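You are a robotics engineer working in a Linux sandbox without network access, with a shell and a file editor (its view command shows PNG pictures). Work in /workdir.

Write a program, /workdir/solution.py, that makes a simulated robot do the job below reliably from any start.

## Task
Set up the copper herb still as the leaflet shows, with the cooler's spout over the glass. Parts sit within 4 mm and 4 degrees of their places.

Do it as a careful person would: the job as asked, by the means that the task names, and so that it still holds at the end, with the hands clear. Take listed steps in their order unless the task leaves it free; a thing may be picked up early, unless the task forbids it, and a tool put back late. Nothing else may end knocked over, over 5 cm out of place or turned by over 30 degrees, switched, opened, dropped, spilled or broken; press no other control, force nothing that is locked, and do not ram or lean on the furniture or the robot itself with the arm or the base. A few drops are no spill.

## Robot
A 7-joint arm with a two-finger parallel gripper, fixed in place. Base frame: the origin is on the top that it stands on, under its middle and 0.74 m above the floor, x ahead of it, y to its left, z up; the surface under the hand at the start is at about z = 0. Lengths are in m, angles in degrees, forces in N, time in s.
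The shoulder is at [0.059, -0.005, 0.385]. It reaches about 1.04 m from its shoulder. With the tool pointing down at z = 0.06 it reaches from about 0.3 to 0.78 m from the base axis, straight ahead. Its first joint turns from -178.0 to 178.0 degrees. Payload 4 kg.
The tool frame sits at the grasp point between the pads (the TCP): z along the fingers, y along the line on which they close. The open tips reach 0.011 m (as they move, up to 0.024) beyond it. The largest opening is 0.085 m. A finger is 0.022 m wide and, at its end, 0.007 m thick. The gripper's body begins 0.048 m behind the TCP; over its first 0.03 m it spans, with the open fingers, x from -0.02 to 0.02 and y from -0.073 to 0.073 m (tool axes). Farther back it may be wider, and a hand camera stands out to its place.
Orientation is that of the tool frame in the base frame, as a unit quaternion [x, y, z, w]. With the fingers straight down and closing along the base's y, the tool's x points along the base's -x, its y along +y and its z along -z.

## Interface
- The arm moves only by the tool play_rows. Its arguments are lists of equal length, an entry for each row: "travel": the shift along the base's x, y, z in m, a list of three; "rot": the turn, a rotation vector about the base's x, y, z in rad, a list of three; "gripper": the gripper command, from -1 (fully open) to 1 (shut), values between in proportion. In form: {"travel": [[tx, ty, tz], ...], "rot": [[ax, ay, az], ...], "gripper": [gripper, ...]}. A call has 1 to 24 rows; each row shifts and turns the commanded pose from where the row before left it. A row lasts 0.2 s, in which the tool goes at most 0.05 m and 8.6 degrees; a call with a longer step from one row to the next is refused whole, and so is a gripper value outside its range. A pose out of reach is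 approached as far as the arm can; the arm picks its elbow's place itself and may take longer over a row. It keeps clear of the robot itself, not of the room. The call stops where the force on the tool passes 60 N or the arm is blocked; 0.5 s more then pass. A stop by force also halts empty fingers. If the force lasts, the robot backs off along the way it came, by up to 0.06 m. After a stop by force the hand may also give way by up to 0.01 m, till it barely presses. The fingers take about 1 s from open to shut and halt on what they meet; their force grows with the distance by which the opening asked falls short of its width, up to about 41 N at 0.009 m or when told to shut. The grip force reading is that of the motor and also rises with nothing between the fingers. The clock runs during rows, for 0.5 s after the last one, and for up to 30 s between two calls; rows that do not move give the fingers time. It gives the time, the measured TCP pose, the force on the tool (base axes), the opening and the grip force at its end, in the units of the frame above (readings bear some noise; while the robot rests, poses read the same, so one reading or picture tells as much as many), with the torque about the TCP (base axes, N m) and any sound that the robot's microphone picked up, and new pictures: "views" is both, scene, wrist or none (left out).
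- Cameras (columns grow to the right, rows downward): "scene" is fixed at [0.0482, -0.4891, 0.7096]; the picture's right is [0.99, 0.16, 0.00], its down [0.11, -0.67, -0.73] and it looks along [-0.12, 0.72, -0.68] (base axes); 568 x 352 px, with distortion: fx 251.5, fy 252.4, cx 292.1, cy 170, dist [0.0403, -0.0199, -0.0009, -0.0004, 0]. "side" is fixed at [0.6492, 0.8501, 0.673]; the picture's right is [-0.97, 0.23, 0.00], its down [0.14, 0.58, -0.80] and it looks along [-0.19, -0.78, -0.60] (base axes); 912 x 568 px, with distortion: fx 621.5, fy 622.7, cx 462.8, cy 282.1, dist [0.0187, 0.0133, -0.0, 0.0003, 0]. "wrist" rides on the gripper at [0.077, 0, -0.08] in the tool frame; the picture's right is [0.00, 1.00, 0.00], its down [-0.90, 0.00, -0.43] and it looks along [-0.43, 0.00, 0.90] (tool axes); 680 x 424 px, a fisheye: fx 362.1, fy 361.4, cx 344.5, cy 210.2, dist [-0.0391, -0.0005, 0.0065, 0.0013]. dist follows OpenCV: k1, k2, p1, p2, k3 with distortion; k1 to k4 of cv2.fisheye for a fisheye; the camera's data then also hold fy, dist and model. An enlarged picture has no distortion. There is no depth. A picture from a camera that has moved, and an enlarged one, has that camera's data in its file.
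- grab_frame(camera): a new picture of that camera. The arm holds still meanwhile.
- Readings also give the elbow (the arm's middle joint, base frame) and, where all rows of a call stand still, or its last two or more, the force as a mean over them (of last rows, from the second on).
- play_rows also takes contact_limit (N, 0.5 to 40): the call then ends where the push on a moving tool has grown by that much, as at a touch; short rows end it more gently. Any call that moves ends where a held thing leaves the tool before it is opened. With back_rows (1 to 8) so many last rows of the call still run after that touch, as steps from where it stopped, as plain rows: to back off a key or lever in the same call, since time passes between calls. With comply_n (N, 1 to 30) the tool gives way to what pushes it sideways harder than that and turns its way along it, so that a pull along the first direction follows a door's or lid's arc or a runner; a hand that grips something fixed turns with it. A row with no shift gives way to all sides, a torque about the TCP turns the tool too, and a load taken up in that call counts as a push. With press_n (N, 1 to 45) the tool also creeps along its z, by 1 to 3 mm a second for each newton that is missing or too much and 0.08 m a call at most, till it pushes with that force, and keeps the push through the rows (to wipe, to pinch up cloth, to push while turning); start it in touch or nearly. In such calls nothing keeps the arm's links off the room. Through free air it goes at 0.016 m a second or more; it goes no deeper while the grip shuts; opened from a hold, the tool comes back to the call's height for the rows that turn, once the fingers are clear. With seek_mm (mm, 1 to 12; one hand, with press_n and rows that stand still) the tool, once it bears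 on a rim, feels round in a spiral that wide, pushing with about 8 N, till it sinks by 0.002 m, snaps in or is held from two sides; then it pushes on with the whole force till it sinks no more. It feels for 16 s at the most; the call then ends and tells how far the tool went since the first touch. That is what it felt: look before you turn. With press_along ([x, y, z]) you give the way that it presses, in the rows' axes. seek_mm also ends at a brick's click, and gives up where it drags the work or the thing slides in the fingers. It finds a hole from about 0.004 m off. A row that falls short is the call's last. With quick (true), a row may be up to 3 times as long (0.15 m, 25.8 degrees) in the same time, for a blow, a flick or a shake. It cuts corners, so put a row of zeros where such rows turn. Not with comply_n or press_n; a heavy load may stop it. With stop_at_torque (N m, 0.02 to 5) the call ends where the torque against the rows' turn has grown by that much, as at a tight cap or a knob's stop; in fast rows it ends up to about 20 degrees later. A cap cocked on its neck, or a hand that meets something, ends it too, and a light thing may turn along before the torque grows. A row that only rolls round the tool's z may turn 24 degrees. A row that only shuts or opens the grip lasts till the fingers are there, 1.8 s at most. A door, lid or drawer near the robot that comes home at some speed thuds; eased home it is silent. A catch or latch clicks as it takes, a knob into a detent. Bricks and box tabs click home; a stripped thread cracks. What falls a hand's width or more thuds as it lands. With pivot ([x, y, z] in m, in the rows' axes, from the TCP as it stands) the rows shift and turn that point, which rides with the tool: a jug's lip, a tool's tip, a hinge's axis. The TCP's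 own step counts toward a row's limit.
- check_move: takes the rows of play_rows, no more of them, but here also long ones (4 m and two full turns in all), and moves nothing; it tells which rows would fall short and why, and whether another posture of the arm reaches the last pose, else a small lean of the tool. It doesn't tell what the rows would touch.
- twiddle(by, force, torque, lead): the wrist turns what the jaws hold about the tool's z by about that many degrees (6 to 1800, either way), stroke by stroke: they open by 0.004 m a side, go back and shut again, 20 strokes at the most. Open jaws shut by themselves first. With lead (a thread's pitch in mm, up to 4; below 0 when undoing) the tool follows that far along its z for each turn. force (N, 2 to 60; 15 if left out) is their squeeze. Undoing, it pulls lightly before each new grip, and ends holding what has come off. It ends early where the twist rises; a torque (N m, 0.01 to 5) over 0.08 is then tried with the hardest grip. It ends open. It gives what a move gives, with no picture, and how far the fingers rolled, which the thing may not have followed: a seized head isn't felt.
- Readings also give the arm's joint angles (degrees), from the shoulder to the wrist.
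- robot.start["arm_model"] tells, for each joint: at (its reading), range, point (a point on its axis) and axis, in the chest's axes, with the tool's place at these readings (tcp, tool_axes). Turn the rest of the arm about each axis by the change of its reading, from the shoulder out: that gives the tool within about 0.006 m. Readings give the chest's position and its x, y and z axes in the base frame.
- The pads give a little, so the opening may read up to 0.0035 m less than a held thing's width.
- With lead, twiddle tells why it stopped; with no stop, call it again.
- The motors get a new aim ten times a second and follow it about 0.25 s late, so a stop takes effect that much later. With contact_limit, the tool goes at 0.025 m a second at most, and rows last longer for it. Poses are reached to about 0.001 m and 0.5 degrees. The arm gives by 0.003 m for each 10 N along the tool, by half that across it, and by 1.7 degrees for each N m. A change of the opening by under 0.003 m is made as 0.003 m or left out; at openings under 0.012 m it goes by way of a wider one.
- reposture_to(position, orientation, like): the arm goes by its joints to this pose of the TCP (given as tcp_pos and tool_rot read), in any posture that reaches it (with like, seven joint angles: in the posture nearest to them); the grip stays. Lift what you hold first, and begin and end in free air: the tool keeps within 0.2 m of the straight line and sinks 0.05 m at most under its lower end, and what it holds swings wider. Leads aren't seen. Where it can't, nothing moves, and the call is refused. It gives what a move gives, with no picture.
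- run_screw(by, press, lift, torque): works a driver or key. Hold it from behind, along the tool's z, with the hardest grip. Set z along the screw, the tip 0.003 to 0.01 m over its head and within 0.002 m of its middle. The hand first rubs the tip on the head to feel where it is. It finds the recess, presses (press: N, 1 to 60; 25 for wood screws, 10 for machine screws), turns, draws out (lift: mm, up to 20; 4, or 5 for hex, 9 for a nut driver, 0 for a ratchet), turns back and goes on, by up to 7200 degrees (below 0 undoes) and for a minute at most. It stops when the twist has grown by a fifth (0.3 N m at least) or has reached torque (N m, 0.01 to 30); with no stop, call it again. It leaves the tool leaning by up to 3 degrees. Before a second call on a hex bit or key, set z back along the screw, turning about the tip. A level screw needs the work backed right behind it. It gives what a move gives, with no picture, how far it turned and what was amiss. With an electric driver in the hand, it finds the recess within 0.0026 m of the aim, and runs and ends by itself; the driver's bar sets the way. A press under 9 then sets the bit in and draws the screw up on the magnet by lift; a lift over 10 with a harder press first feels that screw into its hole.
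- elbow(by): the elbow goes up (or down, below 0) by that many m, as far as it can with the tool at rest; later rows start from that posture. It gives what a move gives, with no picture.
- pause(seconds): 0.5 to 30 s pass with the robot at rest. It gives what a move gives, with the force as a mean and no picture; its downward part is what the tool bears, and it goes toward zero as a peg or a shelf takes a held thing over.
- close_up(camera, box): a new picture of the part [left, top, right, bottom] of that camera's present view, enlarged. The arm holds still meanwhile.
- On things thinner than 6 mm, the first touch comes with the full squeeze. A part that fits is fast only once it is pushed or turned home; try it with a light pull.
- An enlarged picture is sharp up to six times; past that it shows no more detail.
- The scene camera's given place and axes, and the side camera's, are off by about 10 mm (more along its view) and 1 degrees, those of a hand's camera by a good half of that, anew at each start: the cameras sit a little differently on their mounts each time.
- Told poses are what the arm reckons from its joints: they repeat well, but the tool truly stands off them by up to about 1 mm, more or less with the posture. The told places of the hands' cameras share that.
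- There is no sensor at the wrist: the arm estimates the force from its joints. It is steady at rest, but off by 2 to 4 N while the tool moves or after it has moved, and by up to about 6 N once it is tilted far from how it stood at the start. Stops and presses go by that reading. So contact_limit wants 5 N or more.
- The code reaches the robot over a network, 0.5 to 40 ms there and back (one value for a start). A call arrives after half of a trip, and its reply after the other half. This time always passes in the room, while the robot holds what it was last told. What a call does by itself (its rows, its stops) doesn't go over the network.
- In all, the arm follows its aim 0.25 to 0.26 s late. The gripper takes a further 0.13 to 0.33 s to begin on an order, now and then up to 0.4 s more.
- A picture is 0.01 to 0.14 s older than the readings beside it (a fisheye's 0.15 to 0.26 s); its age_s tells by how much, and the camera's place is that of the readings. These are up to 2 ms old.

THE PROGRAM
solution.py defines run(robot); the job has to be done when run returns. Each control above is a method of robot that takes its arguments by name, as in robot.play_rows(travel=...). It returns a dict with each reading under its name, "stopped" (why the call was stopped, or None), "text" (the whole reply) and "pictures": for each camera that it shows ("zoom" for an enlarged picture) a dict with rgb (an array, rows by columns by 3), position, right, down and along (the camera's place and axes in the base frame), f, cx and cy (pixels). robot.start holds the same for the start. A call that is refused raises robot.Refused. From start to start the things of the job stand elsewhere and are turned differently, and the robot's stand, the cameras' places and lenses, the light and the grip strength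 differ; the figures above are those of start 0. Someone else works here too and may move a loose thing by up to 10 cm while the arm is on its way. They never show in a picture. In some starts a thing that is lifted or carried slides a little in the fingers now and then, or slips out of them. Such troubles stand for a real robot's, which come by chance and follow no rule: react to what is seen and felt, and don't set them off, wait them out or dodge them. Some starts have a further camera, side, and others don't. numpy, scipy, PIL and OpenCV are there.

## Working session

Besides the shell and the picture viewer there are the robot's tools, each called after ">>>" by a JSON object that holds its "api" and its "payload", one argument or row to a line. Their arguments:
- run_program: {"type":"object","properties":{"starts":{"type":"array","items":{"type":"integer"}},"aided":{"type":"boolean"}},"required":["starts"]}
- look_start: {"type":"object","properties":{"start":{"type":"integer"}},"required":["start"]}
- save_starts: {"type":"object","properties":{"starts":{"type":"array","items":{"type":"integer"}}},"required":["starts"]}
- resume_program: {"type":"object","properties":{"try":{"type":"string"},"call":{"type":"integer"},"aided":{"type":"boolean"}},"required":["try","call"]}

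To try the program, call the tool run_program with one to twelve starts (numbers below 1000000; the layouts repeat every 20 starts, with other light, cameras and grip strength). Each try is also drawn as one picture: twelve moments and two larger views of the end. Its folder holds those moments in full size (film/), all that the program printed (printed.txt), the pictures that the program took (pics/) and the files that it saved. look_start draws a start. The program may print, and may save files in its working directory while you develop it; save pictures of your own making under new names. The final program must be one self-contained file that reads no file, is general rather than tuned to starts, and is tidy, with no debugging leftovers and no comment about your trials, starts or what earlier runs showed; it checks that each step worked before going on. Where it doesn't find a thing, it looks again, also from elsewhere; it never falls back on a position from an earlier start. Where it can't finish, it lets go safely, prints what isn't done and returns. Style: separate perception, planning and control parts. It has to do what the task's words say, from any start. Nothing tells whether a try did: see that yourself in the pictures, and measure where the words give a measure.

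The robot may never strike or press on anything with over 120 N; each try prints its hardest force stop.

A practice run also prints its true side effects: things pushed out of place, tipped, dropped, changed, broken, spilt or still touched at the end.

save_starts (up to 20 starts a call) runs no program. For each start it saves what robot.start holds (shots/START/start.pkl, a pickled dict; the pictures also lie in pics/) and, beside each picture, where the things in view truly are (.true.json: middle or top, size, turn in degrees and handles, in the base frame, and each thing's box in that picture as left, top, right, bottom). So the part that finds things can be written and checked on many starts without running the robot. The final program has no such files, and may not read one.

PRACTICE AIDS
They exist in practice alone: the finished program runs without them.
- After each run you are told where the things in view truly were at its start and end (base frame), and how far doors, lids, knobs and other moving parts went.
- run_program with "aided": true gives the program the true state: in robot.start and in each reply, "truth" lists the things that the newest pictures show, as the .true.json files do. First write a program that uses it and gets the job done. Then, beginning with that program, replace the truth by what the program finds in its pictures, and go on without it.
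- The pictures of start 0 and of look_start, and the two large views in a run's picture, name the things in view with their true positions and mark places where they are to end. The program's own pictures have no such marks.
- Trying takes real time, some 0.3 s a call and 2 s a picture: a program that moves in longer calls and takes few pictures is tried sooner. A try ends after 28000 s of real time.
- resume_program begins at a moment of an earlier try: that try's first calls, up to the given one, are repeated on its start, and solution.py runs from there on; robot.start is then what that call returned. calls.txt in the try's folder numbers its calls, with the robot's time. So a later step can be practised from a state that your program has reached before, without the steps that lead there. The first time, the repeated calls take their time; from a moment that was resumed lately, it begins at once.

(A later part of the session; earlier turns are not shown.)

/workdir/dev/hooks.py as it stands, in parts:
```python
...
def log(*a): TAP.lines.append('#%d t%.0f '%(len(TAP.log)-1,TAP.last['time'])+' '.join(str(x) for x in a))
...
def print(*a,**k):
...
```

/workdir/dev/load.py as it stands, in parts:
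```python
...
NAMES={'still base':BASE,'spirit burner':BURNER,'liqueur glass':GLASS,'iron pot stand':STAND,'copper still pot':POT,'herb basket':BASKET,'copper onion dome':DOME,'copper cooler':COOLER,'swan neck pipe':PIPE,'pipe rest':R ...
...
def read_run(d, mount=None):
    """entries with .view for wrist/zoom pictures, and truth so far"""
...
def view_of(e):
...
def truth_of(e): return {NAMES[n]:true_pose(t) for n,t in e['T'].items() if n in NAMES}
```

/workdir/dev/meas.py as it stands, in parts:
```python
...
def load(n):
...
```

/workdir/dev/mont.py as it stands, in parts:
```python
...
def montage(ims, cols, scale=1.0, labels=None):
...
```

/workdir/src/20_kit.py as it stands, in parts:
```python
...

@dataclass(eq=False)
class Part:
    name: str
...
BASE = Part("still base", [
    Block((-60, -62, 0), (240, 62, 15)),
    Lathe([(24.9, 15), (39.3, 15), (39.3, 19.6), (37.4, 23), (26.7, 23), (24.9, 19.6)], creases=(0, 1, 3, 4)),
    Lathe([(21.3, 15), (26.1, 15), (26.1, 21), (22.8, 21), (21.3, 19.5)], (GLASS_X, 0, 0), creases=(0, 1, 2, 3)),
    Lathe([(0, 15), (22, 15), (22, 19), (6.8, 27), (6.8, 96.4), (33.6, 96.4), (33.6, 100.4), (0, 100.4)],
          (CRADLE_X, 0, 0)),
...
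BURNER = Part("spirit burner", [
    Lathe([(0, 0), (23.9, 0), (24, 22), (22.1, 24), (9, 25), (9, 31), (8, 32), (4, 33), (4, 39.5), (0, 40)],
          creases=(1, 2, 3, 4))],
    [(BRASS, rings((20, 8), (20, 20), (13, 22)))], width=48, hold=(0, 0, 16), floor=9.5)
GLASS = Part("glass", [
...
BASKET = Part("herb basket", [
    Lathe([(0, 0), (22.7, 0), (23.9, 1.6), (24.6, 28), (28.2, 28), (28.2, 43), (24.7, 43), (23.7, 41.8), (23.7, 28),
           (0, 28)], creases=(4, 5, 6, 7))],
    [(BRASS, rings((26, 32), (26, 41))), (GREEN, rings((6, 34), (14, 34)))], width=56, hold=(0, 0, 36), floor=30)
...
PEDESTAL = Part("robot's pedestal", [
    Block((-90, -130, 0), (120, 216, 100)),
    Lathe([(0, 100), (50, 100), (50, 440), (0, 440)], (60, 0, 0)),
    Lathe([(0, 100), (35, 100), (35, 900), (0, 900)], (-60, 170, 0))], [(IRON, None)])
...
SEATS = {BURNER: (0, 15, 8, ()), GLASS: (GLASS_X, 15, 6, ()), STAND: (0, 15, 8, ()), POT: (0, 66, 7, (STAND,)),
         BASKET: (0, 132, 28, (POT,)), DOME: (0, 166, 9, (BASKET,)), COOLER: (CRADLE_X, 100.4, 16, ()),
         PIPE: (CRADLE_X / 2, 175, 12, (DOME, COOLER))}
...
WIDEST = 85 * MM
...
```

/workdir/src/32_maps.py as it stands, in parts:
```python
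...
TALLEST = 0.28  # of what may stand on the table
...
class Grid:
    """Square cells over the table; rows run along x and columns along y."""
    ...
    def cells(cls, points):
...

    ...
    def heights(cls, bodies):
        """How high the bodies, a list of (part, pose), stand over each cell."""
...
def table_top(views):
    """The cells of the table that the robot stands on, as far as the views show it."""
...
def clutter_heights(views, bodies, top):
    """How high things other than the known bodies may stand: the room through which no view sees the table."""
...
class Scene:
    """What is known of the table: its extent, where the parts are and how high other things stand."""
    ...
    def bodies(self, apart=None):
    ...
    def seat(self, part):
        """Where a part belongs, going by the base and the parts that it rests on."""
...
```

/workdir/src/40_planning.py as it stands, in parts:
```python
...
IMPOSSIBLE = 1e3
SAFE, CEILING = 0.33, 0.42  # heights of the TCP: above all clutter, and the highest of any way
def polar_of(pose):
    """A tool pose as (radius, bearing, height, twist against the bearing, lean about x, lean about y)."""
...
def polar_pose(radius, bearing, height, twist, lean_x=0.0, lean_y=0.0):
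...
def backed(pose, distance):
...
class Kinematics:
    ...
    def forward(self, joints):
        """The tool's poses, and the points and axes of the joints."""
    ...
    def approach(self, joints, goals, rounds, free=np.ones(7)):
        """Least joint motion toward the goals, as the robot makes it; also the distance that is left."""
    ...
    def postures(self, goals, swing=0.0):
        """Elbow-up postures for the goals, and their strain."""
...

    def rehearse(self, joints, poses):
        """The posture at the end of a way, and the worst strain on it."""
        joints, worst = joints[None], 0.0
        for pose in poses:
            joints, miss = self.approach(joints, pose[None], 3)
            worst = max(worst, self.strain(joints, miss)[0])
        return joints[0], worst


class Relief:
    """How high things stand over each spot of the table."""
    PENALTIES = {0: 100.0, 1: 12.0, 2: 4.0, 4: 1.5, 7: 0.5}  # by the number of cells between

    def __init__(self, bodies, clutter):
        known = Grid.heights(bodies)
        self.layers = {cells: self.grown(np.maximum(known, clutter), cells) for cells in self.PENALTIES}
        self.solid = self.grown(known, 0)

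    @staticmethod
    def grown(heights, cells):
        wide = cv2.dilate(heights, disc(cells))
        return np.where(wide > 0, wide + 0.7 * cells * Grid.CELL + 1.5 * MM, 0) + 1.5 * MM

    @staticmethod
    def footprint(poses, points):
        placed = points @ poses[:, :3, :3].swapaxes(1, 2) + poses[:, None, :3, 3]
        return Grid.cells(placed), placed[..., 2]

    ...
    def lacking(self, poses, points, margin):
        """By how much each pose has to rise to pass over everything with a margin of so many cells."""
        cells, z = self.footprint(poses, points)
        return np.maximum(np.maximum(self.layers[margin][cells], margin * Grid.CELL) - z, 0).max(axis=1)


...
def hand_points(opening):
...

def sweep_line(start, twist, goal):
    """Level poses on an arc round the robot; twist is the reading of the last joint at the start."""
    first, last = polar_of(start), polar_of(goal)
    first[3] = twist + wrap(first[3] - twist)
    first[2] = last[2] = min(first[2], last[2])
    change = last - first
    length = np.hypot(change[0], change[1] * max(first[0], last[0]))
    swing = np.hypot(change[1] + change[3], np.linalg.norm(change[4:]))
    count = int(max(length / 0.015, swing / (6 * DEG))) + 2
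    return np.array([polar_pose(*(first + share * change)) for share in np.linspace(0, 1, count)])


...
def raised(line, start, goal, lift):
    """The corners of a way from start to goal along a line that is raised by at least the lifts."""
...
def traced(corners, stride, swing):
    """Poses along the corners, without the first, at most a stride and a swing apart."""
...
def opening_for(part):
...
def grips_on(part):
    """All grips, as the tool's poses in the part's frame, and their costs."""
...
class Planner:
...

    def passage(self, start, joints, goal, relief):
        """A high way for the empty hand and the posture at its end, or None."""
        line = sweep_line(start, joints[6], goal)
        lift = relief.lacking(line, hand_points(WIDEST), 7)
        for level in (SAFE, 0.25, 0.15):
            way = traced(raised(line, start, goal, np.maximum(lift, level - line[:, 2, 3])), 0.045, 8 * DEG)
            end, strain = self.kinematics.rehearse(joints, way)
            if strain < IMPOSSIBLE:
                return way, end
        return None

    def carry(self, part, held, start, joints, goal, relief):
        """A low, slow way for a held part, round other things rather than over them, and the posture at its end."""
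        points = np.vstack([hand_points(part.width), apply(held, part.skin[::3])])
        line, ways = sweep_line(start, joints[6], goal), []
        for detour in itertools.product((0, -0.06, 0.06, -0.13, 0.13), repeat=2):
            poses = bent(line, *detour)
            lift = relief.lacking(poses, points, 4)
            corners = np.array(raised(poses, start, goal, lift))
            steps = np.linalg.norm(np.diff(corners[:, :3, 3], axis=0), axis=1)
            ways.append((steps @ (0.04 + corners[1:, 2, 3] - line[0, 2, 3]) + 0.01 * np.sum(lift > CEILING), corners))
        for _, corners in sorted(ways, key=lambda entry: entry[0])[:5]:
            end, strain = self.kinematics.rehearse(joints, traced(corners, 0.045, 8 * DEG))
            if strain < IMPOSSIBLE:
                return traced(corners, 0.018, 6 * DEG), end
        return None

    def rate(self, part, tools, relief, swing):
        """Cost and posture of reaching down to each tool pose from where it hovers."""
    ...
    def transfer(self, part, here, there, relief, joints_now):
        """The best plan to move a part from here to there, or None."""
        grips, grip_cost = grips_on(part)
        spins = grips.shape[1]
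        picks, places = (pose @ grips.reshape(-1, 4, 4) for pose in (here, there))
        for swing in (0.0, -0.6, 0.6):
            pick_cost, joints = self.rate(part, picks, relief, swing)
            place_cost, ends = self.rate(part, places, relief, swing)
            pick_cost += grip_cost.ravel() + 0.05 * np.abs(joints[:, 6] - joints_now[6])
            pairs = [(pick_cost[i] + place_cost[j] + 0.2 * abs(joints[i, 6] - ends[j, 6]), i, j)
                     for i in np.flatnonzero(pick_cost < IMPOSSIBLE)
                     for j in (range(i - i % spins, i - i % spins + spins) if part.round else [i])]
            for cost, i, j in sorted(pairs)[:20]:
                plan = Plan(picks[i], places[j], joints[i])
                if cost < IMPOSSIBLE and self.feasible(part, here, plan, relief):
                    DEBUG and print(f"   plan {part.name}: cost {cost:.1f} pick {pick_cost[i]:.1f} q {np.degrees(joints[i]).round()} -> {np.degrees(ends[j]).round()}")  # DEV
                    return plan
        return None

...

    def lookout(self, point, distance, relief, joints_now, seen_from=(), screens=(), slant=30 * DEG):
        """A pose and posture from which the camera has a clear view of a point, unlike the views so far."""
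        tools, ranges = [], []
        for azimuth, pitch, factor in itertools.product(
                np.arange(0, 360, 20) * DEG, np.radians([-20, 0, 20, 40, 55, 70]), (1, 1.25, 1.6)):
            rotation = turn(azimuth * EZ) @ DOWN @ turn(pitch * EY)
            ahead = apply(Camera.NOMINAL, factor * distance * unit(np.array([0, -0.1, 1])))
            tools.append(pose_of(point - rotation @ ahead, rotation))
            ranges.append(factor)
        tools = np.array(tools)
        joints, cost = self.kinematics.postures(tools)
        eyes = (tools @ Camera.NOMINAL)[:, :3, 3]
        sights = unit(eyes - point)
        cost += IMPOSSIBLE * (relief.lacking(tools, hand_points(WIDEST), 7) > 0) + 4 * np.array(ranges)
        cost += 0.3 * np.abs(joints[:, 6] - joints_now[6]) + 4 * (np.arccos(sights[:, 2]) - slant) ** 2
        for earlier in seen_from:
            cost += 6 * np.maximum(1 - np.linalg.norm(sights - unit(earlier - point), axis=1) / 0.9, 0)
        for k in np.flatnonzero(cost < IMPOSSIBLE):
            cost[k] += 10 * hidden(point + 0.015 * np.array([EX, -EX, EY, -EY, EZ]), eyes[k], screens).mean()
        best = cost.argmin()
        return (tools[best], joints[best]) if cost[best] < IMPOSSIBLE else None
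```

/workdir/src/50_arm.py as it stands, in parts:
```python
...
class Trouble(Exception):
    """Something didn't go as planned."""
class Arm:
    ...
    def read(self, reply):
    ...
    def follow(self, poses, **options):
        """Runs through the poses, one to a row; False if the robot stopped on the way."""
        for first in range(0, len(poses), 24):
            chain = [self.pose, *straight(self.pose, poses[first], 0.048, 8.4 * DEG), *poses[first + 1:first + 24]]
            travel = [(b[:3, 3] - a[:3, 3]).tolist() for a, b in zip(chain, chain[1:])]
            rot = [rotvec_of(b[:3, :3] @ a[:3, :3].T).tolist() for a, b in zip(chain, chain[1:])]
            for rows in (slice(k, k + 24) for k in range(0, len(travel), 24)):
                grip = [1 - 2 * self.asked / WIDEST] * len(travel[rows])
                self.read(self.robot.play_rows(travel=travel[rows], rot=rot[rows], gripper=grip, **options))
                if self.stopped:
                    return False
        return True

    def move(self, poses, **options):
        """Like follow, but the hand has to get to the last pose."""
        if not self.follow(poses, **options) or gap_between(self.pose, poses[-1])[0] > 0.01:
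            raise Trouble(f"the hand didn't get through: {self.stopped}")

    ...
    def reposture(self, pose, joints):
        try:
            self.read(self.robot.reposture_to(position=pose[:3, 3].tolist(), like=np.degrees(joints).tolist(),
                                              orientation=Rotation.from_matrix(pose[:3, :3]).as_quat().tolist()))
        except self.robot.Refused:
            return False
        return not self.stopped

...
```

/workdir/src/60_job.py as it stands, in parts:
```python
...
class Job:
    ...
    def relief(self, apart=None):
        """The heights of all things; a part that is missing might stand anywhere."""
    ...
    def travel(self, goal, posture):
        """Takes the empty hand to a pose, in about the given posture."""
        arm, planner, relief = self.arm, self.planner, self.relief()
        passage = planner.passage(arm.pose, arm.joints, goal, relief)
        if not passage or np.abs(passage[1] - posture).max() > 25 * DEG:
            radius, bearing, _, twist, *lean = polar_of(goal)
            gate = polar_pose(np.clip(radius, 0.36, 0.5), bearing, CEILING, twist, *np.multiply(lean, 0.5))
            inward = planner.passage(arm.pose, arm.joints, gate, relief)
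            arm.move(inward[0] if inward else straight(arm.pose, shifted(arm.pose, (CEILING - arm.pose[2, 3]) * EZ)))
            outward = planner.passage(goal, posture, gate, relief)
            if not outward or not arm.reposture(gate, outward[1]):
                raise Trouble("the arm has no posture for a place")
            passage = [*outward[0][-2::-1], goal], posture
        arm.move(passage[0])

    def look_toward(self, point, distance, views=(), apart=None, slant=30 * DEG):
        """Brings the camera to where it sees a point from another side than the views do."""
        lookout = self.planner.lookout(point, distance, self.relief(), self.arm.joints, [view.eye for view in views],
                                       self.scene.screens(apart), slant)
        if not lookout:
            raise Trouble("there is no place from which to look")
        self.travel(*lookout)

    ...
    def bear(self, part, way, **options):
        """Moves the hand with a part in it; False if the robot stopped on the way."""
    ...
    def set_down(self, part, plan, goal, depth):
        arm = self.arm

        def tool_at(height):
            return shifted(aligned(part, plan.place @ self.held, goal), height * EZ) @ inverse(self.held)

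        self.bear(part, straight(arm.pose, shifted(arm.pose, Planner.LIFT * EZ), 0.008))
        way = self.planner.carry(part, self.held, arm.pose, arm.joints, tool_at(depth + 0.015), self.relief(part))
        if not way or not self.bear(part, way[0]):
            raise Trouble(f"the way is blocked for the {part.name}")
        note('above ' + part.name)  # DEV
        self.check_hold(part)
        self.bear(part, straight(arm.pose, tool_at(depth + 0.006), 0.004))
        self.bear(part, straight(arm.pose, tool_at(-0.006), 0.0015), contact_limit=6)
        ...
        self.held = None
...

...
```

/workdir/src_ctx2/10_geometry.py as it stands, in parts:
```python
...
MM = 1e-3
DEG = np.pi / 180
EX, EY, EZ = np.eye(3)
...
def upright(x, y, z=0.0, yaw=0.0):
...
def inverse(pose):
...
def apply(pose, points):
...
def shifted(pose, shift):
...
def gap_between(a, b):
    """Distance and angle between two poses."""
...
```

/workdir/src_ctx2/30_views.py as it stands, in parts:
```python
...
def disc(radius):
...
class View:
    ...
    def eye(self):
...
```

```bash
cd /workdir && cat runs/012_start0/log.txt | cut -c1-170; cat runs/012_start7/log.txt; tail -5 runs/012_start7/calls.txt | cut -c1-400
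```

```text
#53 t83 base still base e0.72 c0.99 n2811 lean 0.0 err [ 0.1  0.3 -0. ] yaw -0.3 tilt 0
#53 t83 PRINT       pot [(0.61, 0.53, 0.99), (0.37, 0.18, 0.39), (0.35, 0.22, 0.44), (0.3, 0.17, 0.4)]
#53 t83 found pot e0.53 c0.99 n1200 lean 0.0 err [-1.1 -0.2  0. ] yaw 0.0 tilt 0
#53 t83 PRINT       dome [(1.03, 0.55, 0.92), (0.6, 0.25, 0.64), (0.46, 0.29, 0.61), (0.46, 0.3, 0.42)]
#53 t83 found dome e0.55 c0.92 n565 lean 0.0 err [-1.3  0.4  0. ] yaw 0.0 tilt 0
#53 t83 PRINT       cooler [(0.4, 0.46, 0.86), (0.16, 0.22, 0.51), (0.13, 0.16, 0.12), (0.12, 0.19, 0.0)]
#53 t83 found cooler e0.47 c0.85 n1023 lean 0.0 err [-0.6 -0.1  0. ] yaw -1.7 tilt 0
#53 t83 PRINT       pipe [(0.61, 0.55, 0.94), (0.38, 0.31, 0.67), (0.38, 0.29, 0.55), (0.36, 0.33, 0.72)]
#53 t83 found pipe e0.55 c0.94 n726 lean 0.0 err [-0.5  0.1 -0. ] yaw 0.1 tilt 0
#53 t83 PRINT       pot stand [(0.47, 0.53, 0.93), (0.21, 0.2, 0.38), (0.19, 0.17, 0.31), (0.18, 0.19, 0.26)]
#53 t83 found pot stand e0.53 c0.93 n2027 lean 0.0 err [-0.2 -0.1  0. ] yaw 0.0 tilt 0
#53 t83 PRINT       herb basket [(0.62, 0.54, 0.52), (0.32, 0.22, 0.34), (0.19, 0.24, 0.0), (0.17, 0.23, 0.13)]
#53 t83 found herb basket e0.54 c0.52 n868 lean 0.0 err [0.1 0.4 0. ] yaw 0.0 tilt 0
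#53 t83 PRINT       spirit burner [(0.79, 0.58, 0.95), (0.22, 0.22, 0.02), (0.21, 0.28, 0.01), (0.18, 0.21, 0.33)]
#53 t83 found spirit burner e0.58 c0.95 n649 lean 0.0 err [-0.4 -0.2  0. ] yaw 0.0 tilt 0
#53 t83 PRINT       glass [(0.36, 0.18, 0.53), (0.27, 0.48, 0.57), (0.21, 0.29, 0.41), (0.19, 0.11, 0.19)]
#53 t83 found glass e0.48 c0.57 n730 lean 0.0 err [-0.9 -0.6  0. ] yaw 0.0 tilt 0
#53 t83 PRINT the arm can't move the spirit burner to its seat
#71 t134 PRINT       spirit burner [(0.65, 0.59, 0.91), (0.23, 0.24, 0.0), (0.23, 0.25, 0.01), (0.19, 0.17, 0.02)]
#71 t134 found spirit burner e0.59 c0.91 n666 lean 0.0 err [-0.7 -0.7  0. ] yaw 0.0 tilt 0
#71 t134 PRINT the arm can't move the spirit burner to its seat
#87 t164 PRINT       spirit burner [(0.56, 0.6, 0.8), (0.25, 0.22, 0.03), (0.21, 0.19, 0.06), (0.19, 0.19, 0.0)]
#87 t164 found spirit burner e0.60 c0.80 n665 lean 0.0 err [-0.9 -0.6  0. ] yaw 0.0 tilt 0
#87 t164 PRINT the arm can't move the spirit burner to its seat
#105 t202 PRINT       spirit burner [(0.59, 0.59, 0.86), (0.24, 0.22, 0.01), (0.19, 0.2, 0.07), (0.15, 0.19, 0.03)]
#105 t202 found spirit burner e0.59 c0.86 n666 lean 0.0 err [-0.5 -0.5  0. ] yaw 0.0 tilt 0
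#105 t202 PRINT the arm can't move the spirit burner to its seat
#123 t239 PRINT       spirit burner [(0.69, 0.6, 0.87), (0.2, 0.19, 0.0), (0.15, 0.21, 0.02), (0.15, 0.2, 0.0)]
#123 t239 found spirit burner e0.60 c0.87 n665 lean 0.0 err [-0.5 -0.3  0. ] yaw 0.0 tilt 0
#123 t239 PRINT    plan glass: cost 3.2 pick 0.9 q [ -46.   32.    0.  121.   15.   36. -147.] -> [  59.   28.    0.  124.   20.   34. -130.]
#130 t255 hover glass e0.78 c0.63 n325 lean 0.0 err [ 0.4 -0.5  0. ] yaw 0.0 tilt 0
#133 t260 open glass e0.71 c0.43 n325 lean 0.0 err [ 0.3 -0.8  0. ] yaw 0.0 tilt 0
#136 t264 shut glass e0.69 c0.44 n282 lean 0.0 err [ 0.4 -0.1  0. ] yaw 0.0 tilt 0
#141 t277 above glass e0.69 c0.55 n280 lean 0.9 err [ 0.8 -0.3  1.4] yaw 0.0 tilt 0 change [-0.9 -0.   1.2] [ 0.2  0.7 -0. ]
#143 t281 touch glass [0.1 0.1 1.5] [-1.4  0.8  0.8] True
#145 t282 touch glass e0.63 c0.48 n280 lean 0.5 err [0.3 0.5 1.4] yaw 0.0 tilt 1 change [0.3 0.1 0. ] [ 0.3 -0.5  0. ]
#149 t286 done glass e0.81 c0.66 n265 lean 0.0 err [-0.3  0.1 -0. ] yaw 0.0 tilt 0
#149 t286 PRINT    plan pot stand: cost 0.5 pick 0.2 q [ 22.  66.   0.  44. -12.  72. -78.] -> [ -1.  35.   0. 112.  -6.  44. -17.]
#153 t293 hover pot stand e0.78 c0.99 n812 lean 0.0 err [ 0.2 -0.2  0. ] yaw 0.0 tilt 0
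#156 t299 open pot stand e0.79 c1.00 n644 lean 0.0 err [0.5 0.1 0. ] yaw 0.0 tilt 0
#159 t302 shut pot stand e0.77 c1.00 n588 lean 0.0 err [1.  0.6 0. ] yaw 0.0 tilt 0
#164 t311 above pot stand e0.77 c0.96 n588 lean 0.3 err [0.5 0.9 1.2] yaw 0.0 tilt 0 change [0.1 0.1 0. ] [0.1 0.3 0.2]
#166 t315 touch pot stand [ 0.4 -0.1  0.4] [-1.1  1.4 -2.2] True
#168 t316 touch pot stand e0.72 c0.99 n585 lean 0.1 err [0.3 0.  0.5] yaw 0.0 tilt 0 change [ 0.1 -0.1 -0. ] [-0.1 -0.   0. ]
#172 t321 done pot stand e0.76 c1.00 n674 lean 0.0 err [-0.2  1.   0. ] yaw 0.0 tilt 0
#172 t321 PRINT    plan pot: cost 0.1 pick 0.0 q [ 13.  56.   0.  58.  -0.  66. -73.] -> [ 10.  19.   0. 117.  -0.  44. -70.]
#176 t327 hover pot e0.81 c0.90 n399 lean 0.0 err [-0.6  0.2  0. ] yaw 0.0 tilt 0
#179 t333 open pot e0.84 c0.97 n376 lean 0.0 err [-0.4  0.4  0. ] yaw 0.0 tilt 0
#182 t336 shut pot e0.84 c0.98 n286 lean 0.0 err [0.4 0.3 0. ] yaw 0.0 tilt 0
#186 t344 above pot e0.88 c0.91 n285 lean 0.3 err [0.4 0.6 0.7] yaw 0.0 tilt 0 change [ 0.  -0.2  0.4] [0.1 0.3 0. ]
#188 t348 touch pot [-0.1  0.   1. ] [-0.9  0.5 -1.2] True
#190 t349 touch pot e0.87 c0.90 n282 lean 0.2 err [-0.   0.2  1.1] yaw 0.0 tilt 0 change [ 0.  -0.1  0.1] [-0.   0.1 -0. ]
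#194 t352 done pot e0.84 c0.85 n396 lean 0.0 err [-0.6  0.4  0. ] yaw 0.0 tilt 0
#194 t352 PRINT the arm can't move the herb basket to its seat
#215 t399 PRINT       herb basket [(0.91, 0.49, 0.76), (0.23, 0.24, 0.0), (0.2, 0.24, 0.0), (0.15, 0.23, 0.0)]
#215 t399 found herb basket e0.49 c0.76 n759 lean 0.0 err [0.3 0.5 0. ] yaw 0.0 tilt 0
#215 t399 PRINT the arm can't move the herb basket to its seat
#218 t406 PRINT Not done: the hand didn't get through: None
#30 t42 PRINT Not done: the arm has no posture for a place
26 33.8 s grab_frame
27 38.2 s play_rows
28 39.2 s pause
29 39.2 s grab_frame
30 41.9 s play_rows
```

```bash
cd /workdir && cat > dev/scene.py <<'EOF'
exec(open('/workdir/dev/load.py').read())
BY={p.name:p for p in (*NAMES.values(),PEDESTAL)}
def start_of(s): return pickle.load(open(f'/workdir/shots/{s%20}/start.pkl','rb'))
def scene_of(d):
    """scene after the survey of a run, from truth + its pictures (cached)"""
    s=int(d.split('start')[1]); sc=Scene()
    if not os.path.exists(d+'/scene.pkl'):
        E,m=read_run(d); k=max(i for i,e in enumerate(E) if e['tag']=='base'); m.pose=E[k+1]['cal'] if k+1<len(E) and E[k+1].get('cal') is not None else np.load(d+'/cal.npy')
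        V=[view_of(e) for e in E[:k] if e['cam']=='wrist']; T=truth_of(E[k]); top=table_top(V)
        pickle.dump(({p.name:v for p,v in T.items()},top,clutter_heights(V,list(T.items())+[(PEDESTAL,np.eye(4))],top)),open(d+'/scene.pkl','wb'))
    P,sc.top,sc.clutter=pickle.load(open(d+'/scene.pkl','rb')); sc.poses.update({BY[n]:v for n,v in P.items()})
    return sc,Planner(start_of(s))
EOF
cat > dev/t_p1.py <<'EOF'
exec(open('/workdir/dev/scene.py').read())
sc,pl=scene_of('runs/012_start0')
for part in (BURNER,BASKET):
    R=Relief(sc.bodies(part),sc.clutter); g,c=grips_on(part)
    for name,pose in (('pick',sc.poses[part]),('place',sc.poses[BASE]@upright(0,0,SEATS[part][1]*MM))):
        cost,j=pl.rate(part,pose@g.reshape(-1,4,4),R,0); print(part.name,name,cost.reshape(c.shape).min(1))
    for w in (part.width,opening_for(part)): print([round(apply(x,hand_points(w))[:,2].min()/MM,1) for x in g[:,0]])
EOF
python dev/t_p1.py; python - <<'EOF'
import pickle
L=pickle.load(open('/workdir/runs/012_start7/log.pkl','rb'))
for e in L[-4:]: print(e['name'],e['tcp'],e['rot'],e.get('joint angles'),e.get('stopped'))
L=pickle.load(open('/workdir/runs/012_start0/log.pkl','rb'))
for e in L[-4:]: print(e['name'],e['tcp'],e['rot'],e.get('joint angles'),e.get('stopped'),e['text'][:400])
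EOF
```

```text
spirit burner pick [   0.      0.      0.      0.      0.      0.      0.      1.04    0.   1005.08    2.16  236.12]
spirit burner place [1002.64 1002.74 1002.73 1004.44 1004.17 1004.31 1004.04 1004.23 1003.8  1066.41 1004.75 1003.7 ]
[np.float64(9.5), np.float64(9.4), np.float64(9.4), np.float64(9.3), np.float64(9.3), np.float64(9.2), np.float64(9.2), np.float64(9.2), np.float64(9.2), np.float64(0.0), np.float64(9.1), np.float64(9.1)]
[np.float64(15.4), np.float64(15.2), np.float64(15.2), np.float64(14.7), np.float64(14.7), np.float64(14.1), np.float64(14.1), np.float64(13.4), np.float64(13.4), np.float64(0.0), np.float64(12.6), np.float64(11.6)]
herb basket pick [2018.18 1008.52 1006.92    5.43  104.48    4.82    6.8   106.4    12.18  236.47    8.72  105.03]
herb basket place [0.   0.   0.   0.   0.   0.   0.   0.   0.07 0.   0.43 1.06]
[np.float64(30.0), np.float64(29.9), np.float64(29.9), np.float64(29.8), np.float64(29.8), np.float64(29.7), np.float64(29.7), np.float64(29.7), np.float64(29.7), np.float64(19.6), np.float64(29.6), np.float64(29.6)]
[np.float64(37.1), np.float64(36.9), np.float64(36.9), np.float64(36.3), np.float64(36.3), np.float64(35.6), np.float64(35.6), np.float64(34.8), np.float64(34.8), np.float64(19.6), np.float64(33.8), np.float64(32.7)]
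play_rows [0.2246, 0.2858, 0.3601] [0.639, 0.758, 0.087, -0.1] [43.6, -0.7, -5.2, 118.5, -14.6, 53.3, 58.8] None
pause [0.2248, 0.2857, 0.3601] [0.639, 0.758, 0.086, -0.099] [43.6, -0.7, -5.3, 118.6, -14.5, 53.2, 58.7] None
grab_frame [0.2248, 0.2857, 0.3601] [0.639, 0.758, 0.086, -0.099] None None
play_rows [0.0595, 0.3599, 0.4202] [0.903, 0.423, 0.061, -0.029] [79.5, 4.0, -16.1, 100.6, 7.0, 70.3, -47.3] None
grab_frame [0.762, 0.0075, 0.3529] [0.682, 0.569, 0.353, -0.295] None None taken
play_rows [0.7617, 0.0078, 0.3536] [0.682, 0.569, 0.353, -0.295] [-20.4, 66.5, -0.8, 27.2, -53.3, 95.8, 98.7] None time: 401.1
tcp_pos: [0.7617, 0.0078, 0.3536]
tool_rot: [0.682, 0.569, 0.353, -0.295]
wrist_force: [0.7, 0.5, 2.8]
mean force: [0.65, 0.41, 2.88]
moment: [-0.46, 0.25, -0.18]
grip_width: 0.0805
gripper_force: 0.1
joint angles: [-20.4, 66.5, -0.8, 27.2, -53.3, 95.8, 98.7]
elbow: [0.4201, -0.14, 0.5518]
joints allow a turn about the tool's z of: [270.0, -80.0]
chest position: [0.0001, -0.0001, 0.384
play_rows [0.7496, -0.0504, 0.395] [0.682, 0.569, 0.352, -0.295] [-25.0, 74.2, 1.3, 2.1, -58.3, 109.8, 86.9] None time: 404.7
tcp_pos: [0.7496, -0.0504, 0.395]
tool_rot: [0.682, 0.569, 0.352, -0.295]
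wrist_force: [1.3, 0.7, 2.7]
moment: [-0.47, 0.23, -0.24]
grip_width: 0.0805
gripper_force: 0.1
joint angles: [-25.0, 74.2, 1.3, 2.1, -58.3, 109.8, 86.9]
elbow: [0.425, -0.1758, 0.499]
out of reach, approached as far as the arm can: row 6 (row 6: joint 4 at its end (1 is at the shoulder); short by 0.007 m and 0.0
play_rows [0.7481, -0.0494, 0.4073] [0.681, 0.569, 0.356, -0.293] [-25.0, 73.7, 0.8, 1.2, -58.5, 110.2, 85.9] None time: 405.8
tcp_pos: [0.7481, -0.0494, 0.4073]
tool_rot: [0.681, 0.569, 0.356, -0.293]
wrist_force: [1.2, 0.0, 2.8]
moment: [-0.35, 0.19, -0.19]
grip_width: 0.0805
gripper_force: 0.0
joint angles: [-25.0, 73.7, 0.8, 1.2, -58.5, 110.2, 85.9]
elbow: [0.424, -0.1759, 0.5028]
out of reach, approached as far as the arm can: row 1 (row 1: joint 4 at its end (1 is at the shoulder); short by 0.013 m and 0
```

```bash
cd /workdir && cat > dev/t_p1.py <<'EOF'
exec(open('/workdir/dev/scene.py').read())
sc,pl=scene_of('runs/012_start0'); K=pl.kinematics
print(np.degrees(K.low),np.degrees(K.high)); j=K.home[None]; T,P,A=K.forward(j); print(P[0],T[0][:3,3])
part=BASKET; R=Relief(sc.bodies(part),sc.clutter); there=sc.poses[BASE]@upright(0,0,.132)
def feasible(part,here,plan,relief):
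    lifted, above = shifted(plan.pick, .03 * EZ), shifted(plan.place, .03 * EZ)
    j,s=K.rehearse(plan.posture, traced([backed(plan.pick, .09), plan.pick, lifted], 0.03, 6 * DEG))
    line=sweep_line(lifted,j[6],above); pts=np.vstack([hand_points(part.width), apply(inverse(plan.pick)@here, part.skin[::3])]); lift=relief.lacking(line,pts,4)
    out=[]
    for p in traced(raised(line,lifted,above,lift),.045,8*DEG):
        j,st=K.rehearse(j,[p]); out.append((p[2,3].round(2),np.degrees(j).round(),round(st)))
    print(np.degrees(plan.posture).round(),s,polar_of(lifted),polar_of(above)); [print('  ',o) for o in out[:8]]; sys.exit()
pl.feasible=feasible
pl.transfer(part,sc.poses[part],there,R,K.home)
EOF
python dev/t_p1.py; cat > dev/t_p2.py <<'EOF'
exec(open('/workdir/dev/scene.py').read())
pl=Planner(start_of(7)); K=pl.kinematics; R=Relief([(PEDESTAL,np.eye(4))],np.full(Grid.SHAPE,TALLEST,np.float32))
goal=polar_pose(.33,90*DEG,.36,-40*DEG,0,-15*DEG); q=K.postures([goal])[0][0]; print(np.degrees(q))
gate=polar_pose(.36,90*DEG,.42,-40*DEG,0,-7.5*DEG); o=pl.passage(goal,q,gate,R); print(o and np.degrees(o[1]))
EOF
python dev/t_p2.py; python -c "
import pickle;s=pickle.load(open('shots/7/start.pkl','rb'));print(s['arm_model']['range'],s['chest position'])"; grep -i refus -r runs/012_start7/*.txt | head
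```

```text
[-175. -126. -175.    2. -175. -117. -175.] [175. 126. 175. 145. 175. 117. 175.]
[[ 0.06 -0.    0.26]
 [ 0.06 -0.01  0.38]
 [ 0.18 -0.03  0.56]
 [ 0.29 -0.05  0.73]
 [ 0.44  0.08  0.68]
 [ 0.52  0.15  0.65]
 [ 0.52  0.15  0.48]] [0.52 0.15 0.34]
[  18.   63.    0.   58.  -10.   36. -157.] 0.3751566316503715 [ 0.8   0.36  0.08 -2.93 -0.    0.42] [ 0.35  0.17  0.21 -1.62  0.    0.42]
   (np.float64(0.12), array([  19.,   69.,    1.,   46.,  -10.,   42., -159.]), 0)
   (np.float64(0.16), array([  19.,   66.,    2.,   45.,  -10.,   46., -160.]), 0)
   (np.float64(0.19), array([  19.,   64.,    2.,   43.,  -10.,   50., -161.]), 1)
   (np.float64(0.23), array([  19.,   62.,    2.,   41.,  -10.,   54., -161.]), 1)
   (np.float64(0.23), array([  17.,   58.,   -0.,   51.,  -10.,   49., -155.]), 0)
   (np.float64(0.2), array([  15.,   58.,   -2.,   57.,  -10.,   44., -151.]), 0)
   (np.float64(0.17), array([  13.,   58.,   -4.,   62.,  -11.,   39., -147.]), 0)
   (np.float64(0.14), array([  11.,   59.,   -6.,   66.,  -11.,   34., -143.]), 0)
[100.57  -0.59   0.   118.37  14.41  53.44 -58.29]
[ 98.59   3.38   4.61 100.97   5.24  70.32 -45.54]
[[-175.0, 175.0], [-126.0, 126.0], [-175.0, 175.0], [2.0, 145.0], [-175.0, 175.0], [-117.0, 117.0], [-175.0, 175.0]] [-0.0, -0.0001, 0.3848]
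```

```bash
cd /workdir && python - <<'EOF'
p='src/40_planning.py'; s=open(p).read()
def rep(a,b):
    global s
    assert s.count(a)==1,(s.count(a),a); s=s.replace(a,b)
rep("self.solid = self.grown(known, 0)","self.solid = known + 1 * MM")
rep('''def sweep_line(start, twist, goal):''','''def sweep_line(start, twist, goal, count=None):''')
rep("    count = int(max(length / 0.015","    count = count or int(max(length / 0.015")
rep('''    def rehearse(self, joints, poses):
        """The posture at the end of a way, and the worst strain on it."""
        joints, worst = joints[None], 0.0
        for pose in poses:
            joints, miss = self.approach(joints, pose[None], 3)
            worst = max(worst, self.strain(joints, miss)[0])
        return joints[0], worst
''','''    def rehearse_all(self, joints, ways):
        """The postures at the ends of equally long ways, and the worst strain on each."""
        worst = np.zeros(len(joints))
        for poses in np.swapaxes(ways, 0, 1):
            joints, miss = self.approach(joints, poses, 3)
            worst = np.maximum(worst, self.strain(joints, miss))
        return joints, worst

    def rehearse(self, joints, way):
        ends, worst = self.rehearse_all(joints[None], [way])
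        return ends[0], worst[0]

    def similar(self, first, second):
        """Whether two postures have about the same elbow and wrist."""
        elbows = self.forward(np.array([first, second]))[1][:, 3]
        return np.linalg.norm(elbows[0] - elbows[1]) < 0.08 and np.abs(first - second)[4:].max() < 25 * DEG
''')
a=s.index('    def passage('); b=s.index('    def carry(')
s=s[:a]+'''    def passage(self, start, joints, goal, relief):
        """A way for the empty hand, as high as the arm allows."""
        line = sweep_line(start, joints[6], goal)
        lift = relief.lacking(line, hand_points(WIDEST), 7)
        for level in (SAFE, 0.25, 0.15):
            poses = traced(raised(line, start, goal, np.maximum(lift, level - line[:, 2, 3])), 0.045, 8 * DEG)
            way = Way(poses, *self.kinematics.rehearse(joints, poses))
            if way.open:
                break
        return way

'''+s[b:]
rep('''rather than over them, and the posture at its end."""''','''rather than over them."""''')
rep('''            end, strain = self.kinematics.rehearse(joints, traced(corners, 0.045, 8 * DEG))
            if strain < IMPOSSIBLE:
                return traced(corners, 0.018, 6 * DEG), end
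        return None
''','''            way = Way(traced(corners, 0.018, 6 * DEG), *self.kinematics.rehearse(joints, traced(corners, 0.045, 8 * DEG)))
            if way.open:
                break
        return way
''')
rep('''@dataclass
class Plan:''','''def gate_of(pose):
    """A pose high up and near the robot, with room to change the arm's posture."""
    radius, bearing, _, twist, *lean = polar_of(pose)
    return polar_pose(np.clip(radius, 0.38, 0.5), bearing, CEILING, twist, *np.multiply(lean, 0.5))


@dataclass
class Way:
    """The tool's poses, one to a row, with the posture at the end and the worst strain."""
    poses: list
    posture: np.ndarray
    strain: float

    @property
    def open(self):
        return self.strain < IMPOSSIBLE


@dataclass
class Plan:''')
a=s.index('            pairs = [(pick_cost'); b=s.index('    def lookout(')
s=s[:a]+'''            pairs = sorted((pick_cost[i] + place_cost[j] + 0.2 * abs(joints[i, 6] - ends[j, 6]), i, j)
                           for i in np.flatnonzero(pick_cost < IMPOSSIBLE)
                           for j in (range(i - i % spins, i - i % spins + spins) if part.round else [i]))
            pairs = [pair for pair in pairs if pair[0] < IMPOSSIBLE]
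            pairs = pairs[:150] + pairs[150::len(pairs) // 150 + 1]
            if not pairs:
                continue
            cost, first, last = (np.array(column) for column in zip(*pairs))
            lines = [sweep_line(shifted(picks[i], self.LIFT * EZ), joints[i, 6], shifted(places[j], self.LIFT * EZ), 20)
                     for _, i, j in pairs]
            cost += self.kinematics.rehearse_all(joints[first], lines)[1]
            for _ in range(12):
                k = cost.argmin()
                plan = Plan(picks[first[k]], places[last[k]], joints[first[k]])
                if cost[k] < IMPOSSIBLE and self.feasible(part, here, plan, relief):
                    DEBUG and print(f"   plan {part.name}: cost {cost[k]:.1f} pick {pick_cost[first[k]]:.1f} try {_} swing {swing} q {np.degrees(plan.posture).round()} -> {np.degrees(ends[last[k]]).round()}")  # DEV
                    return plan
                cost += 1.0 * (first == first[k]) + 1.0 * (last == last[k]) + IMPOSSIBLE * (np.arange(len(cost)) == k)
        return None

    def feasible(self, part, here, plan, relief):
        lifted, above = shifted(plan.pick, self.LIFT * EZ), shifted(plan.place, self.LIFT * EZ)
        joints, strain = self.kinematics.rehearse(
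            plan.posture, traced([backed(plan.pick, self.HOVER), plan.pick, lifted], 0.03, 6 * DEG))
        way = self.carry(part, inverse(plan.pick) @ here, lifted, joints, above, relief)
        ending = traced([above, plan.place, backed(plan.place, 0.08)], 0.03, 6 * DEG)
        return max(strain, way.strain, self.kinematics.rehearse(way.posture, ending)[1]) < IMPOSSIBLE

'''+s[b:]
open(p,'w').write(s)

p='src/20_kit.py'; s=open(p).read()
rep("floor=9.5)","floor=11)")
open(p,'w').write(s)

p='src/50_arm.py'; s=open(p).read()
rep('''                if self.stopped:
                    return False
        return True
''','''                if self.stopped:
                    return False
            if gap_between(self.pose, chain[-1])[0] > 0.01:
                return False
        return True
''')
rep('''        if not self.follow(poses, **options) or gap_between(self.pose, poses[-1])[0] > 0.01:
            raise Trouble(f"the hand didn't get through: {self.stopped}")''','''        if not self.follow(poses, **options):
            raise Trouble(f"the hand didn't get through ({self.stopped or 'out of reach'})")''')
rep('''        except self.robot.Refused:
''','''        except self.robot.Refused:
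            log('REFUSED', __import__('sys').exc_info()[1])  # DEV
''')
open(p,'w').write(s)

p='src/60_job.py'; s=open(p).read()
a=s.index('        passage = planner.passage(arm.pose'); b=s.index('    def look_toward(')
s=s[:a]+'''        way = planner.passage(arm.pose, arm.joints, goal, relief)
        if not (way.open and planner.kinematics.similar(way.posture, posture)):
            gate = gate_of(goal)
            way = planner.passage(arm.pose, arm.joints, gate, relief)
            arm.follow((way if way.open else planner.passage(arm.pose, arm.joints, gate_of(arm.pose), relief)).poses)
            if arm.pose[2, 3] > SAFE:
                arm.reposture(gate, planner.passage(goal, posture, gate, relief).posture)
            way = planner.passage(arm.pose, arm.joints, goal, relief)
        if not way.open:
            raise Trouble("the arm finds no way to a place")
        arm.move(way.poses)

'''+s[b:]
rep("if not way or not self.bear(part, way[0]):","if not way.open or not self.bear(part, way.poses):")
open(p,'w').write(s)
EOF
cat > dev/t_p1.py <<'EOF'
exec(open('/workdir/dev/scene.py').read())
DEBUG=True
for d in sys.argv[1:]:
    sc,pl=scene_of(d); print(d); t=time.time()
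    for part in SEATS:
        plan=pl.transfer(part,sc.poses[part],sc.seat(part),Relief(sc.bodies(part),sc.clutter),pl.kinematics.home)
        if not plan: print('   NONE',part.name)
        sc.poses[part]=sc.seat(part)
    print('  ',time.time()-t)
EOF
python dev/t_p1.py runs/01[01]_* > v/p.txt; grep -v 'cost [0-5]\.. pick .* try 0 swing 0.0' v/p.txt | cut -c1-150
```

```text
runs/010_start12
   plan spirit burner: cost 24.7 pick 1.0 try 0 swing 0.0 q [ 32.  40.   0. 112.   0.  28. 137.] -> [ 10.  50.   0.  81.   0.  49. 132.]
   plan herb basket: cost 47.6 pick 1.5 try 0 swing 0.0 q [ 71.  48.   0. 107.  27.  55.  20.] -> [ 27.  64.   0.  37.  25. 103.  48.]
   plan pipe: cost 58.3 pick 56.5 try 0 swing 0.0 q [ 53.  75.   0.  17.  19. 103. -44.] -> [15. 16.  0. 99. -5. 42. 95.]
   3.148998737335205
runs/010_start2
   plan spirit burner: cost 63.2 pick 2.5 try 0 swing 0.0 q [ -9.  47.   0. 121.   5.  47.   2.] -> [-89.  73.   0.  42.  -1. 100.  -1.]
   plan herb basket: cost 55.9 pick 7.0 try 0 swing 0.0 q [-60.  61.   0. 133. -74.  49.  16.] -> [-54.  54.   0.  78.  41.  87.  36.]
   3.5576682090759277
runs/010_start7
   plan spirit burner: cost 297.1 pick 236.8 try 0 swing 0.0 q [71. 54.  0. 84.  8. 65. 14.] -> [-33.  46.   0. 100.  13.  56.  18.]
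   plan pot stand: cost 7.2 pick 1.3 try 0 swing 0.0 q [ 41.  37.   0. 121. -10.  45.  -9.] -> [-20.  37.   0. 117.  37.  40.  42.]
   plan herb basket: cost 51.0 pick 4.5 try 0 swing 0.0 q [  8.  42.   0. 138. -87.  34.  -1.] -> [-22.  37.   0.  93.  20.  79.  28.]
   3.4254870414733887
runs/010_start9
   plan spirit burner: cost 26.4 pick 0.4 try 0 swing 0.0 q [ 36.  42.   0. 105.  -0.  33. 118.] -> [ 15.  34.   0. 121.  -0.  25. -30.]
   plan glass: cost 14.2 pick 0.8 try 0 swing 0.0 q [-45.  37.   0. 110.   5.  45.  13.] -> [ 62.  25.   0. 132.  20.  31.  40.]
   plan herb basket: cost 48.2 pick 0.2 try 0 swing 0.0 q [37. 69.  0. 39. 12. 75. 75.] -> [ 25.  24.   0. 104.  11.  60.  44.]
   3.4712088108062744
runs/011_start0
   plan spirit burner: cost 61.1 pick 0.8 try 0 swing 0.0 q [38. 65.  0. 57. 12. 80. 27.] -> [19. 49.  0. 94.  8. 61. 13.]
   plan pot stand: cost 6.0 pick 0.2 try 0 swing 0.0 q [ 36.  64.   0.  48.   9.  59. 136.] -> [ 19.  36.   0. 109.  16.  42.  50.]
   plan herb basket: cost 56.0 pick 6.4 try 0 swing 0.0 q [  18.   63.    0.   58.  -10.   36. -157.] -> [ -2.  34.   0.  91. -11.  76. -23.]
   3.679096221923828
runs/011_start13
   plan spirit burner: cost 65.0 pick 3.6 try 0 swing 0.0 q [  6.  46.   0. 125.   7.  43.   2.] -> [-26.  58.   0.  77.  10.  77.  12.]
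   plan pot stand: cost 7.8 pick 1.6 try 0 swing 0.0 q [ 36.  37.   0. 121. -14.  44. -12.] -> [-42.  48.   0.  88.   1.  68.   2.]
   plan herb basket: cost 156.0 pick 96.1 try 6 swing 0.0 q [113.  61.   0. 135.  86.  51. -21.] -> [ 15.  40.   0. 117.  50.  67.  22.]
   4.184633255004883
runs/011_start14
   plan spirit burner: cost 63.1 pick 2.8 try 0 swing 0.0 q [-18.  46.   0. 105. -20.  50. -24.] -> [-60.  49.   0.  92. -21.  57. -34.]
   plan herb basket: cost 47.8 pick 1.5 try 0 swing 0.0 q [ 12.  47.   0. 109. -16.  57. -12.] -> [-38.  57.   0.  52.   5. 105.   8.]
   3.0634937286376953
runs/011_start15
   plan spirit burner: cost 62.9 pick 2.0 try 0 swing 0.0 q [ -8.  47.   0. 119. -22.  47.  -9.] -> [ 30.  44.   0. 124.  42.  43.  15.]
   plan herb basket: cost 29.3 pick 9.9 try 0 swing 0.0 q [ 35.  34.   0. 124. -29.  26. -61.] -> [ -1.  18.   0. 115.   7.  58.  26.]
   3.164644241333008
runs/011_start16
   plan spirit burner: cost 61.0 pick 0.8 try 0 swing 0.0 q [  9.  46.   0. 106. -22.  48. -25.] -> [ -3.  64.   0.  56. -14.  80. -30.]
   plan herb basket: cost 20.2 pick 1.6 try 0 swing 0.0 q [ 61.  39.   0. 109. -21.  35. -64.] -> [ 13.  28.   0.  97.  11.  47. 130.]
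   3.53019642829895
runs/011_start17
   plan spirit burner: cost 26.3 pick 1.6 try 0 swing 0.0 q [ 48.  39.   0. 115.  -0.  26. -93.] -> [   9.   38.    0.  112.   -0.   31. -100.]
   plan pot stand: cost 6.3 pick 0.8 try 0 swing 0.0 q [ 78.  40.   0. 114.  20.  47.  22.] -> [15. 53.  0. 76. 12. 73. 23.]
   plan herb basket: cost 18.6 pick 0.5 try 0 swing 0.0 q [ 75.  38.   0. 114. -10.  39. -24.] -> [ 7. 33.  0. 88. -2. 71. -7.]
   3.5661587715148926
runs/011_start19
   plan spirit burner: cost 73.4 pick 2.5 try 0 swing 0.0 q [-14.  69.   0.  54.   9.  24. -13.] -> [  -1.   66.    0.   58.   30.   76. -132.]
   plan glass: cost 6.9 pick 0.3 try 0 swing 0.0 q [-43.  36.   0. 111.   8.  44.  21.] -> [-27.  38.   0. 102.   7.  51.  22.]
   plan herb basket: cost 16.3 pick 0.8 try 0 swing 0.0 q [ -9.  64.   0.  54.  26.  50. -70.] -> [  -5.   39.    0.   83.   28.   60. -100.]
   2.83290958404541
runs/011_start6
   plan spirit burner: cost 62.3 pick 1.7 try 0 swing 0.0 q [78. 64.  0. 59. 29. 52. 93.] -> [ 55.  44.   0. 105.  -3.  55.  -4.]
   plan glass: cost 7.5 pick 4.7 try 0 swing 0.0 q [ 46.  36.   0. 111.  14.  23. 142.] -> [91. 40.  0. 97.  8. 53. 28.]
   plan pot stand: cost 6.1 pick 0.3 try 0 swing 0.0 q [78. 60.  0. 57. -1. 75. -4.] -> [ 49.  32.   0. 119.  -0.  41.  -0.]
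   plan herb basket: cost 47.2 pick 1.6 try 0 swing 0.0 q [ 50.  64.   0.  61. -36.  67. -59.] -> [ 21.  26.   0. 116. -29.  64. -32.]
   3.510366678237915
```

```bash
cd /workdir && python - <<'EOF'
p='src/40_planning.py'; s=open(p).read()
def rep(a,b):
    global s
    assert s.count(a)==1,(s.count(a),a); s=s.replace(a,b)
a=s.index('        known = Grid.heights(bodies)\n'); b=s.index('    @staticmethod\n    def footprint')
s=s[:a]+'''        self.solid = Grid.heights(bodies) + np.float32(1 * MM)
        self.layers = {cells: cv2.dilate(np.maximum(self.solid, clutter), disc(cells)) for cells in self.PENALTIES}

'''+s[b:]
rep("np.maximum(np.maximum(self.layers[margin][cells], margin * Grid.CELL) - z, 0).max(axis=1)","np.maximum(self.layers[margin][cells] + 0.8 * margin * Grid.CELL - z, 0).max(axis=1)")
open(p,'w').write(s)
EOF
python dev/t_p1.py runs/01[01]_* > v/p.txt; grep -v 'cost [0-7]\.. pick .* try 0 swing 0.0' v/p.txt | grep -v '^   [0-9]' | cut -c1-150
cat > dev/t_map.py <<'EOF'
exec(open('/workdir/dev/scene.py').read())
ims=[]
for d in sys.argv[1:]:
    sc,pl=scene_of(d); h=sc.clutter; im=cv2.applyColorMap((h/0.3*255).clip(0,255).astype(np.uint8),cv2.COLORMAP_JET); im[h==0]=255; im[Grid.heights(sc.bodies())>0]//=2
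    E,m=read_run(d)
    for n,t in [e for e in E if e['tag']=='base'][-1]['T'].items():
        if n not in NAMES:
            X=apply(upright(*t['centre'],t['yaw']*DEG),np.array([(1,1,0),(1,-1,0),(-1,-1,0),(-1,1,0)])*t['size']/2); cv2.polylines(im,[np.int32(Grid.cells(X)[::-1]).T.copy()],True,(255,0,255))
    ims.append(im[::-1,::-1][20:290,70:390].copy())
cv2.imwrite('v/a.jpg',montage(ims,3,2,[d[-7:] for d in sys.argv[1:]]))
EOF
python dev/t_map.py runs/010_start7 runs/011_start13 runs/010_start12
```

```text
runs/010_start12
   plan pipe: cost 53.4 pick 51.5 try 0 swing 0.0 q [ 53.  75.   0.  17.  19. 103. -44.] -> [15. 16.  0. 99. -5. 42. 95.]
runs/010_start2
runs/010_start7
   plan spirit burner: cost 236.3 pick 236.3 try 0 swing 0.0 q [63. 45.  0. 99. -1. 48. -2.] -> [-47.  39.   0. 111.  -1.  42.  -3.]
runs/010_start9
   plan glass: cost 13.0 pick 0.3 try 0 swing 0.0 q [-45.  37.   0. 110.   5.  45.  13.] -> [ 62.  25.   0. 132.  20.  31.  40.]
runs/011_start0
runs/011_start13
   plan herb basket: cost 95.1 pick 93.0 try 6 swing 0.0 q [113.  61.   0. 135.  86.  51. -21.] -> [ 15.  40.   0. 117.  50.  67.  22.]
runs/011_start14
runs/011_start15
runs/011_start16
runs/011_start17
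runs/011_start19
runs/011_start6
```

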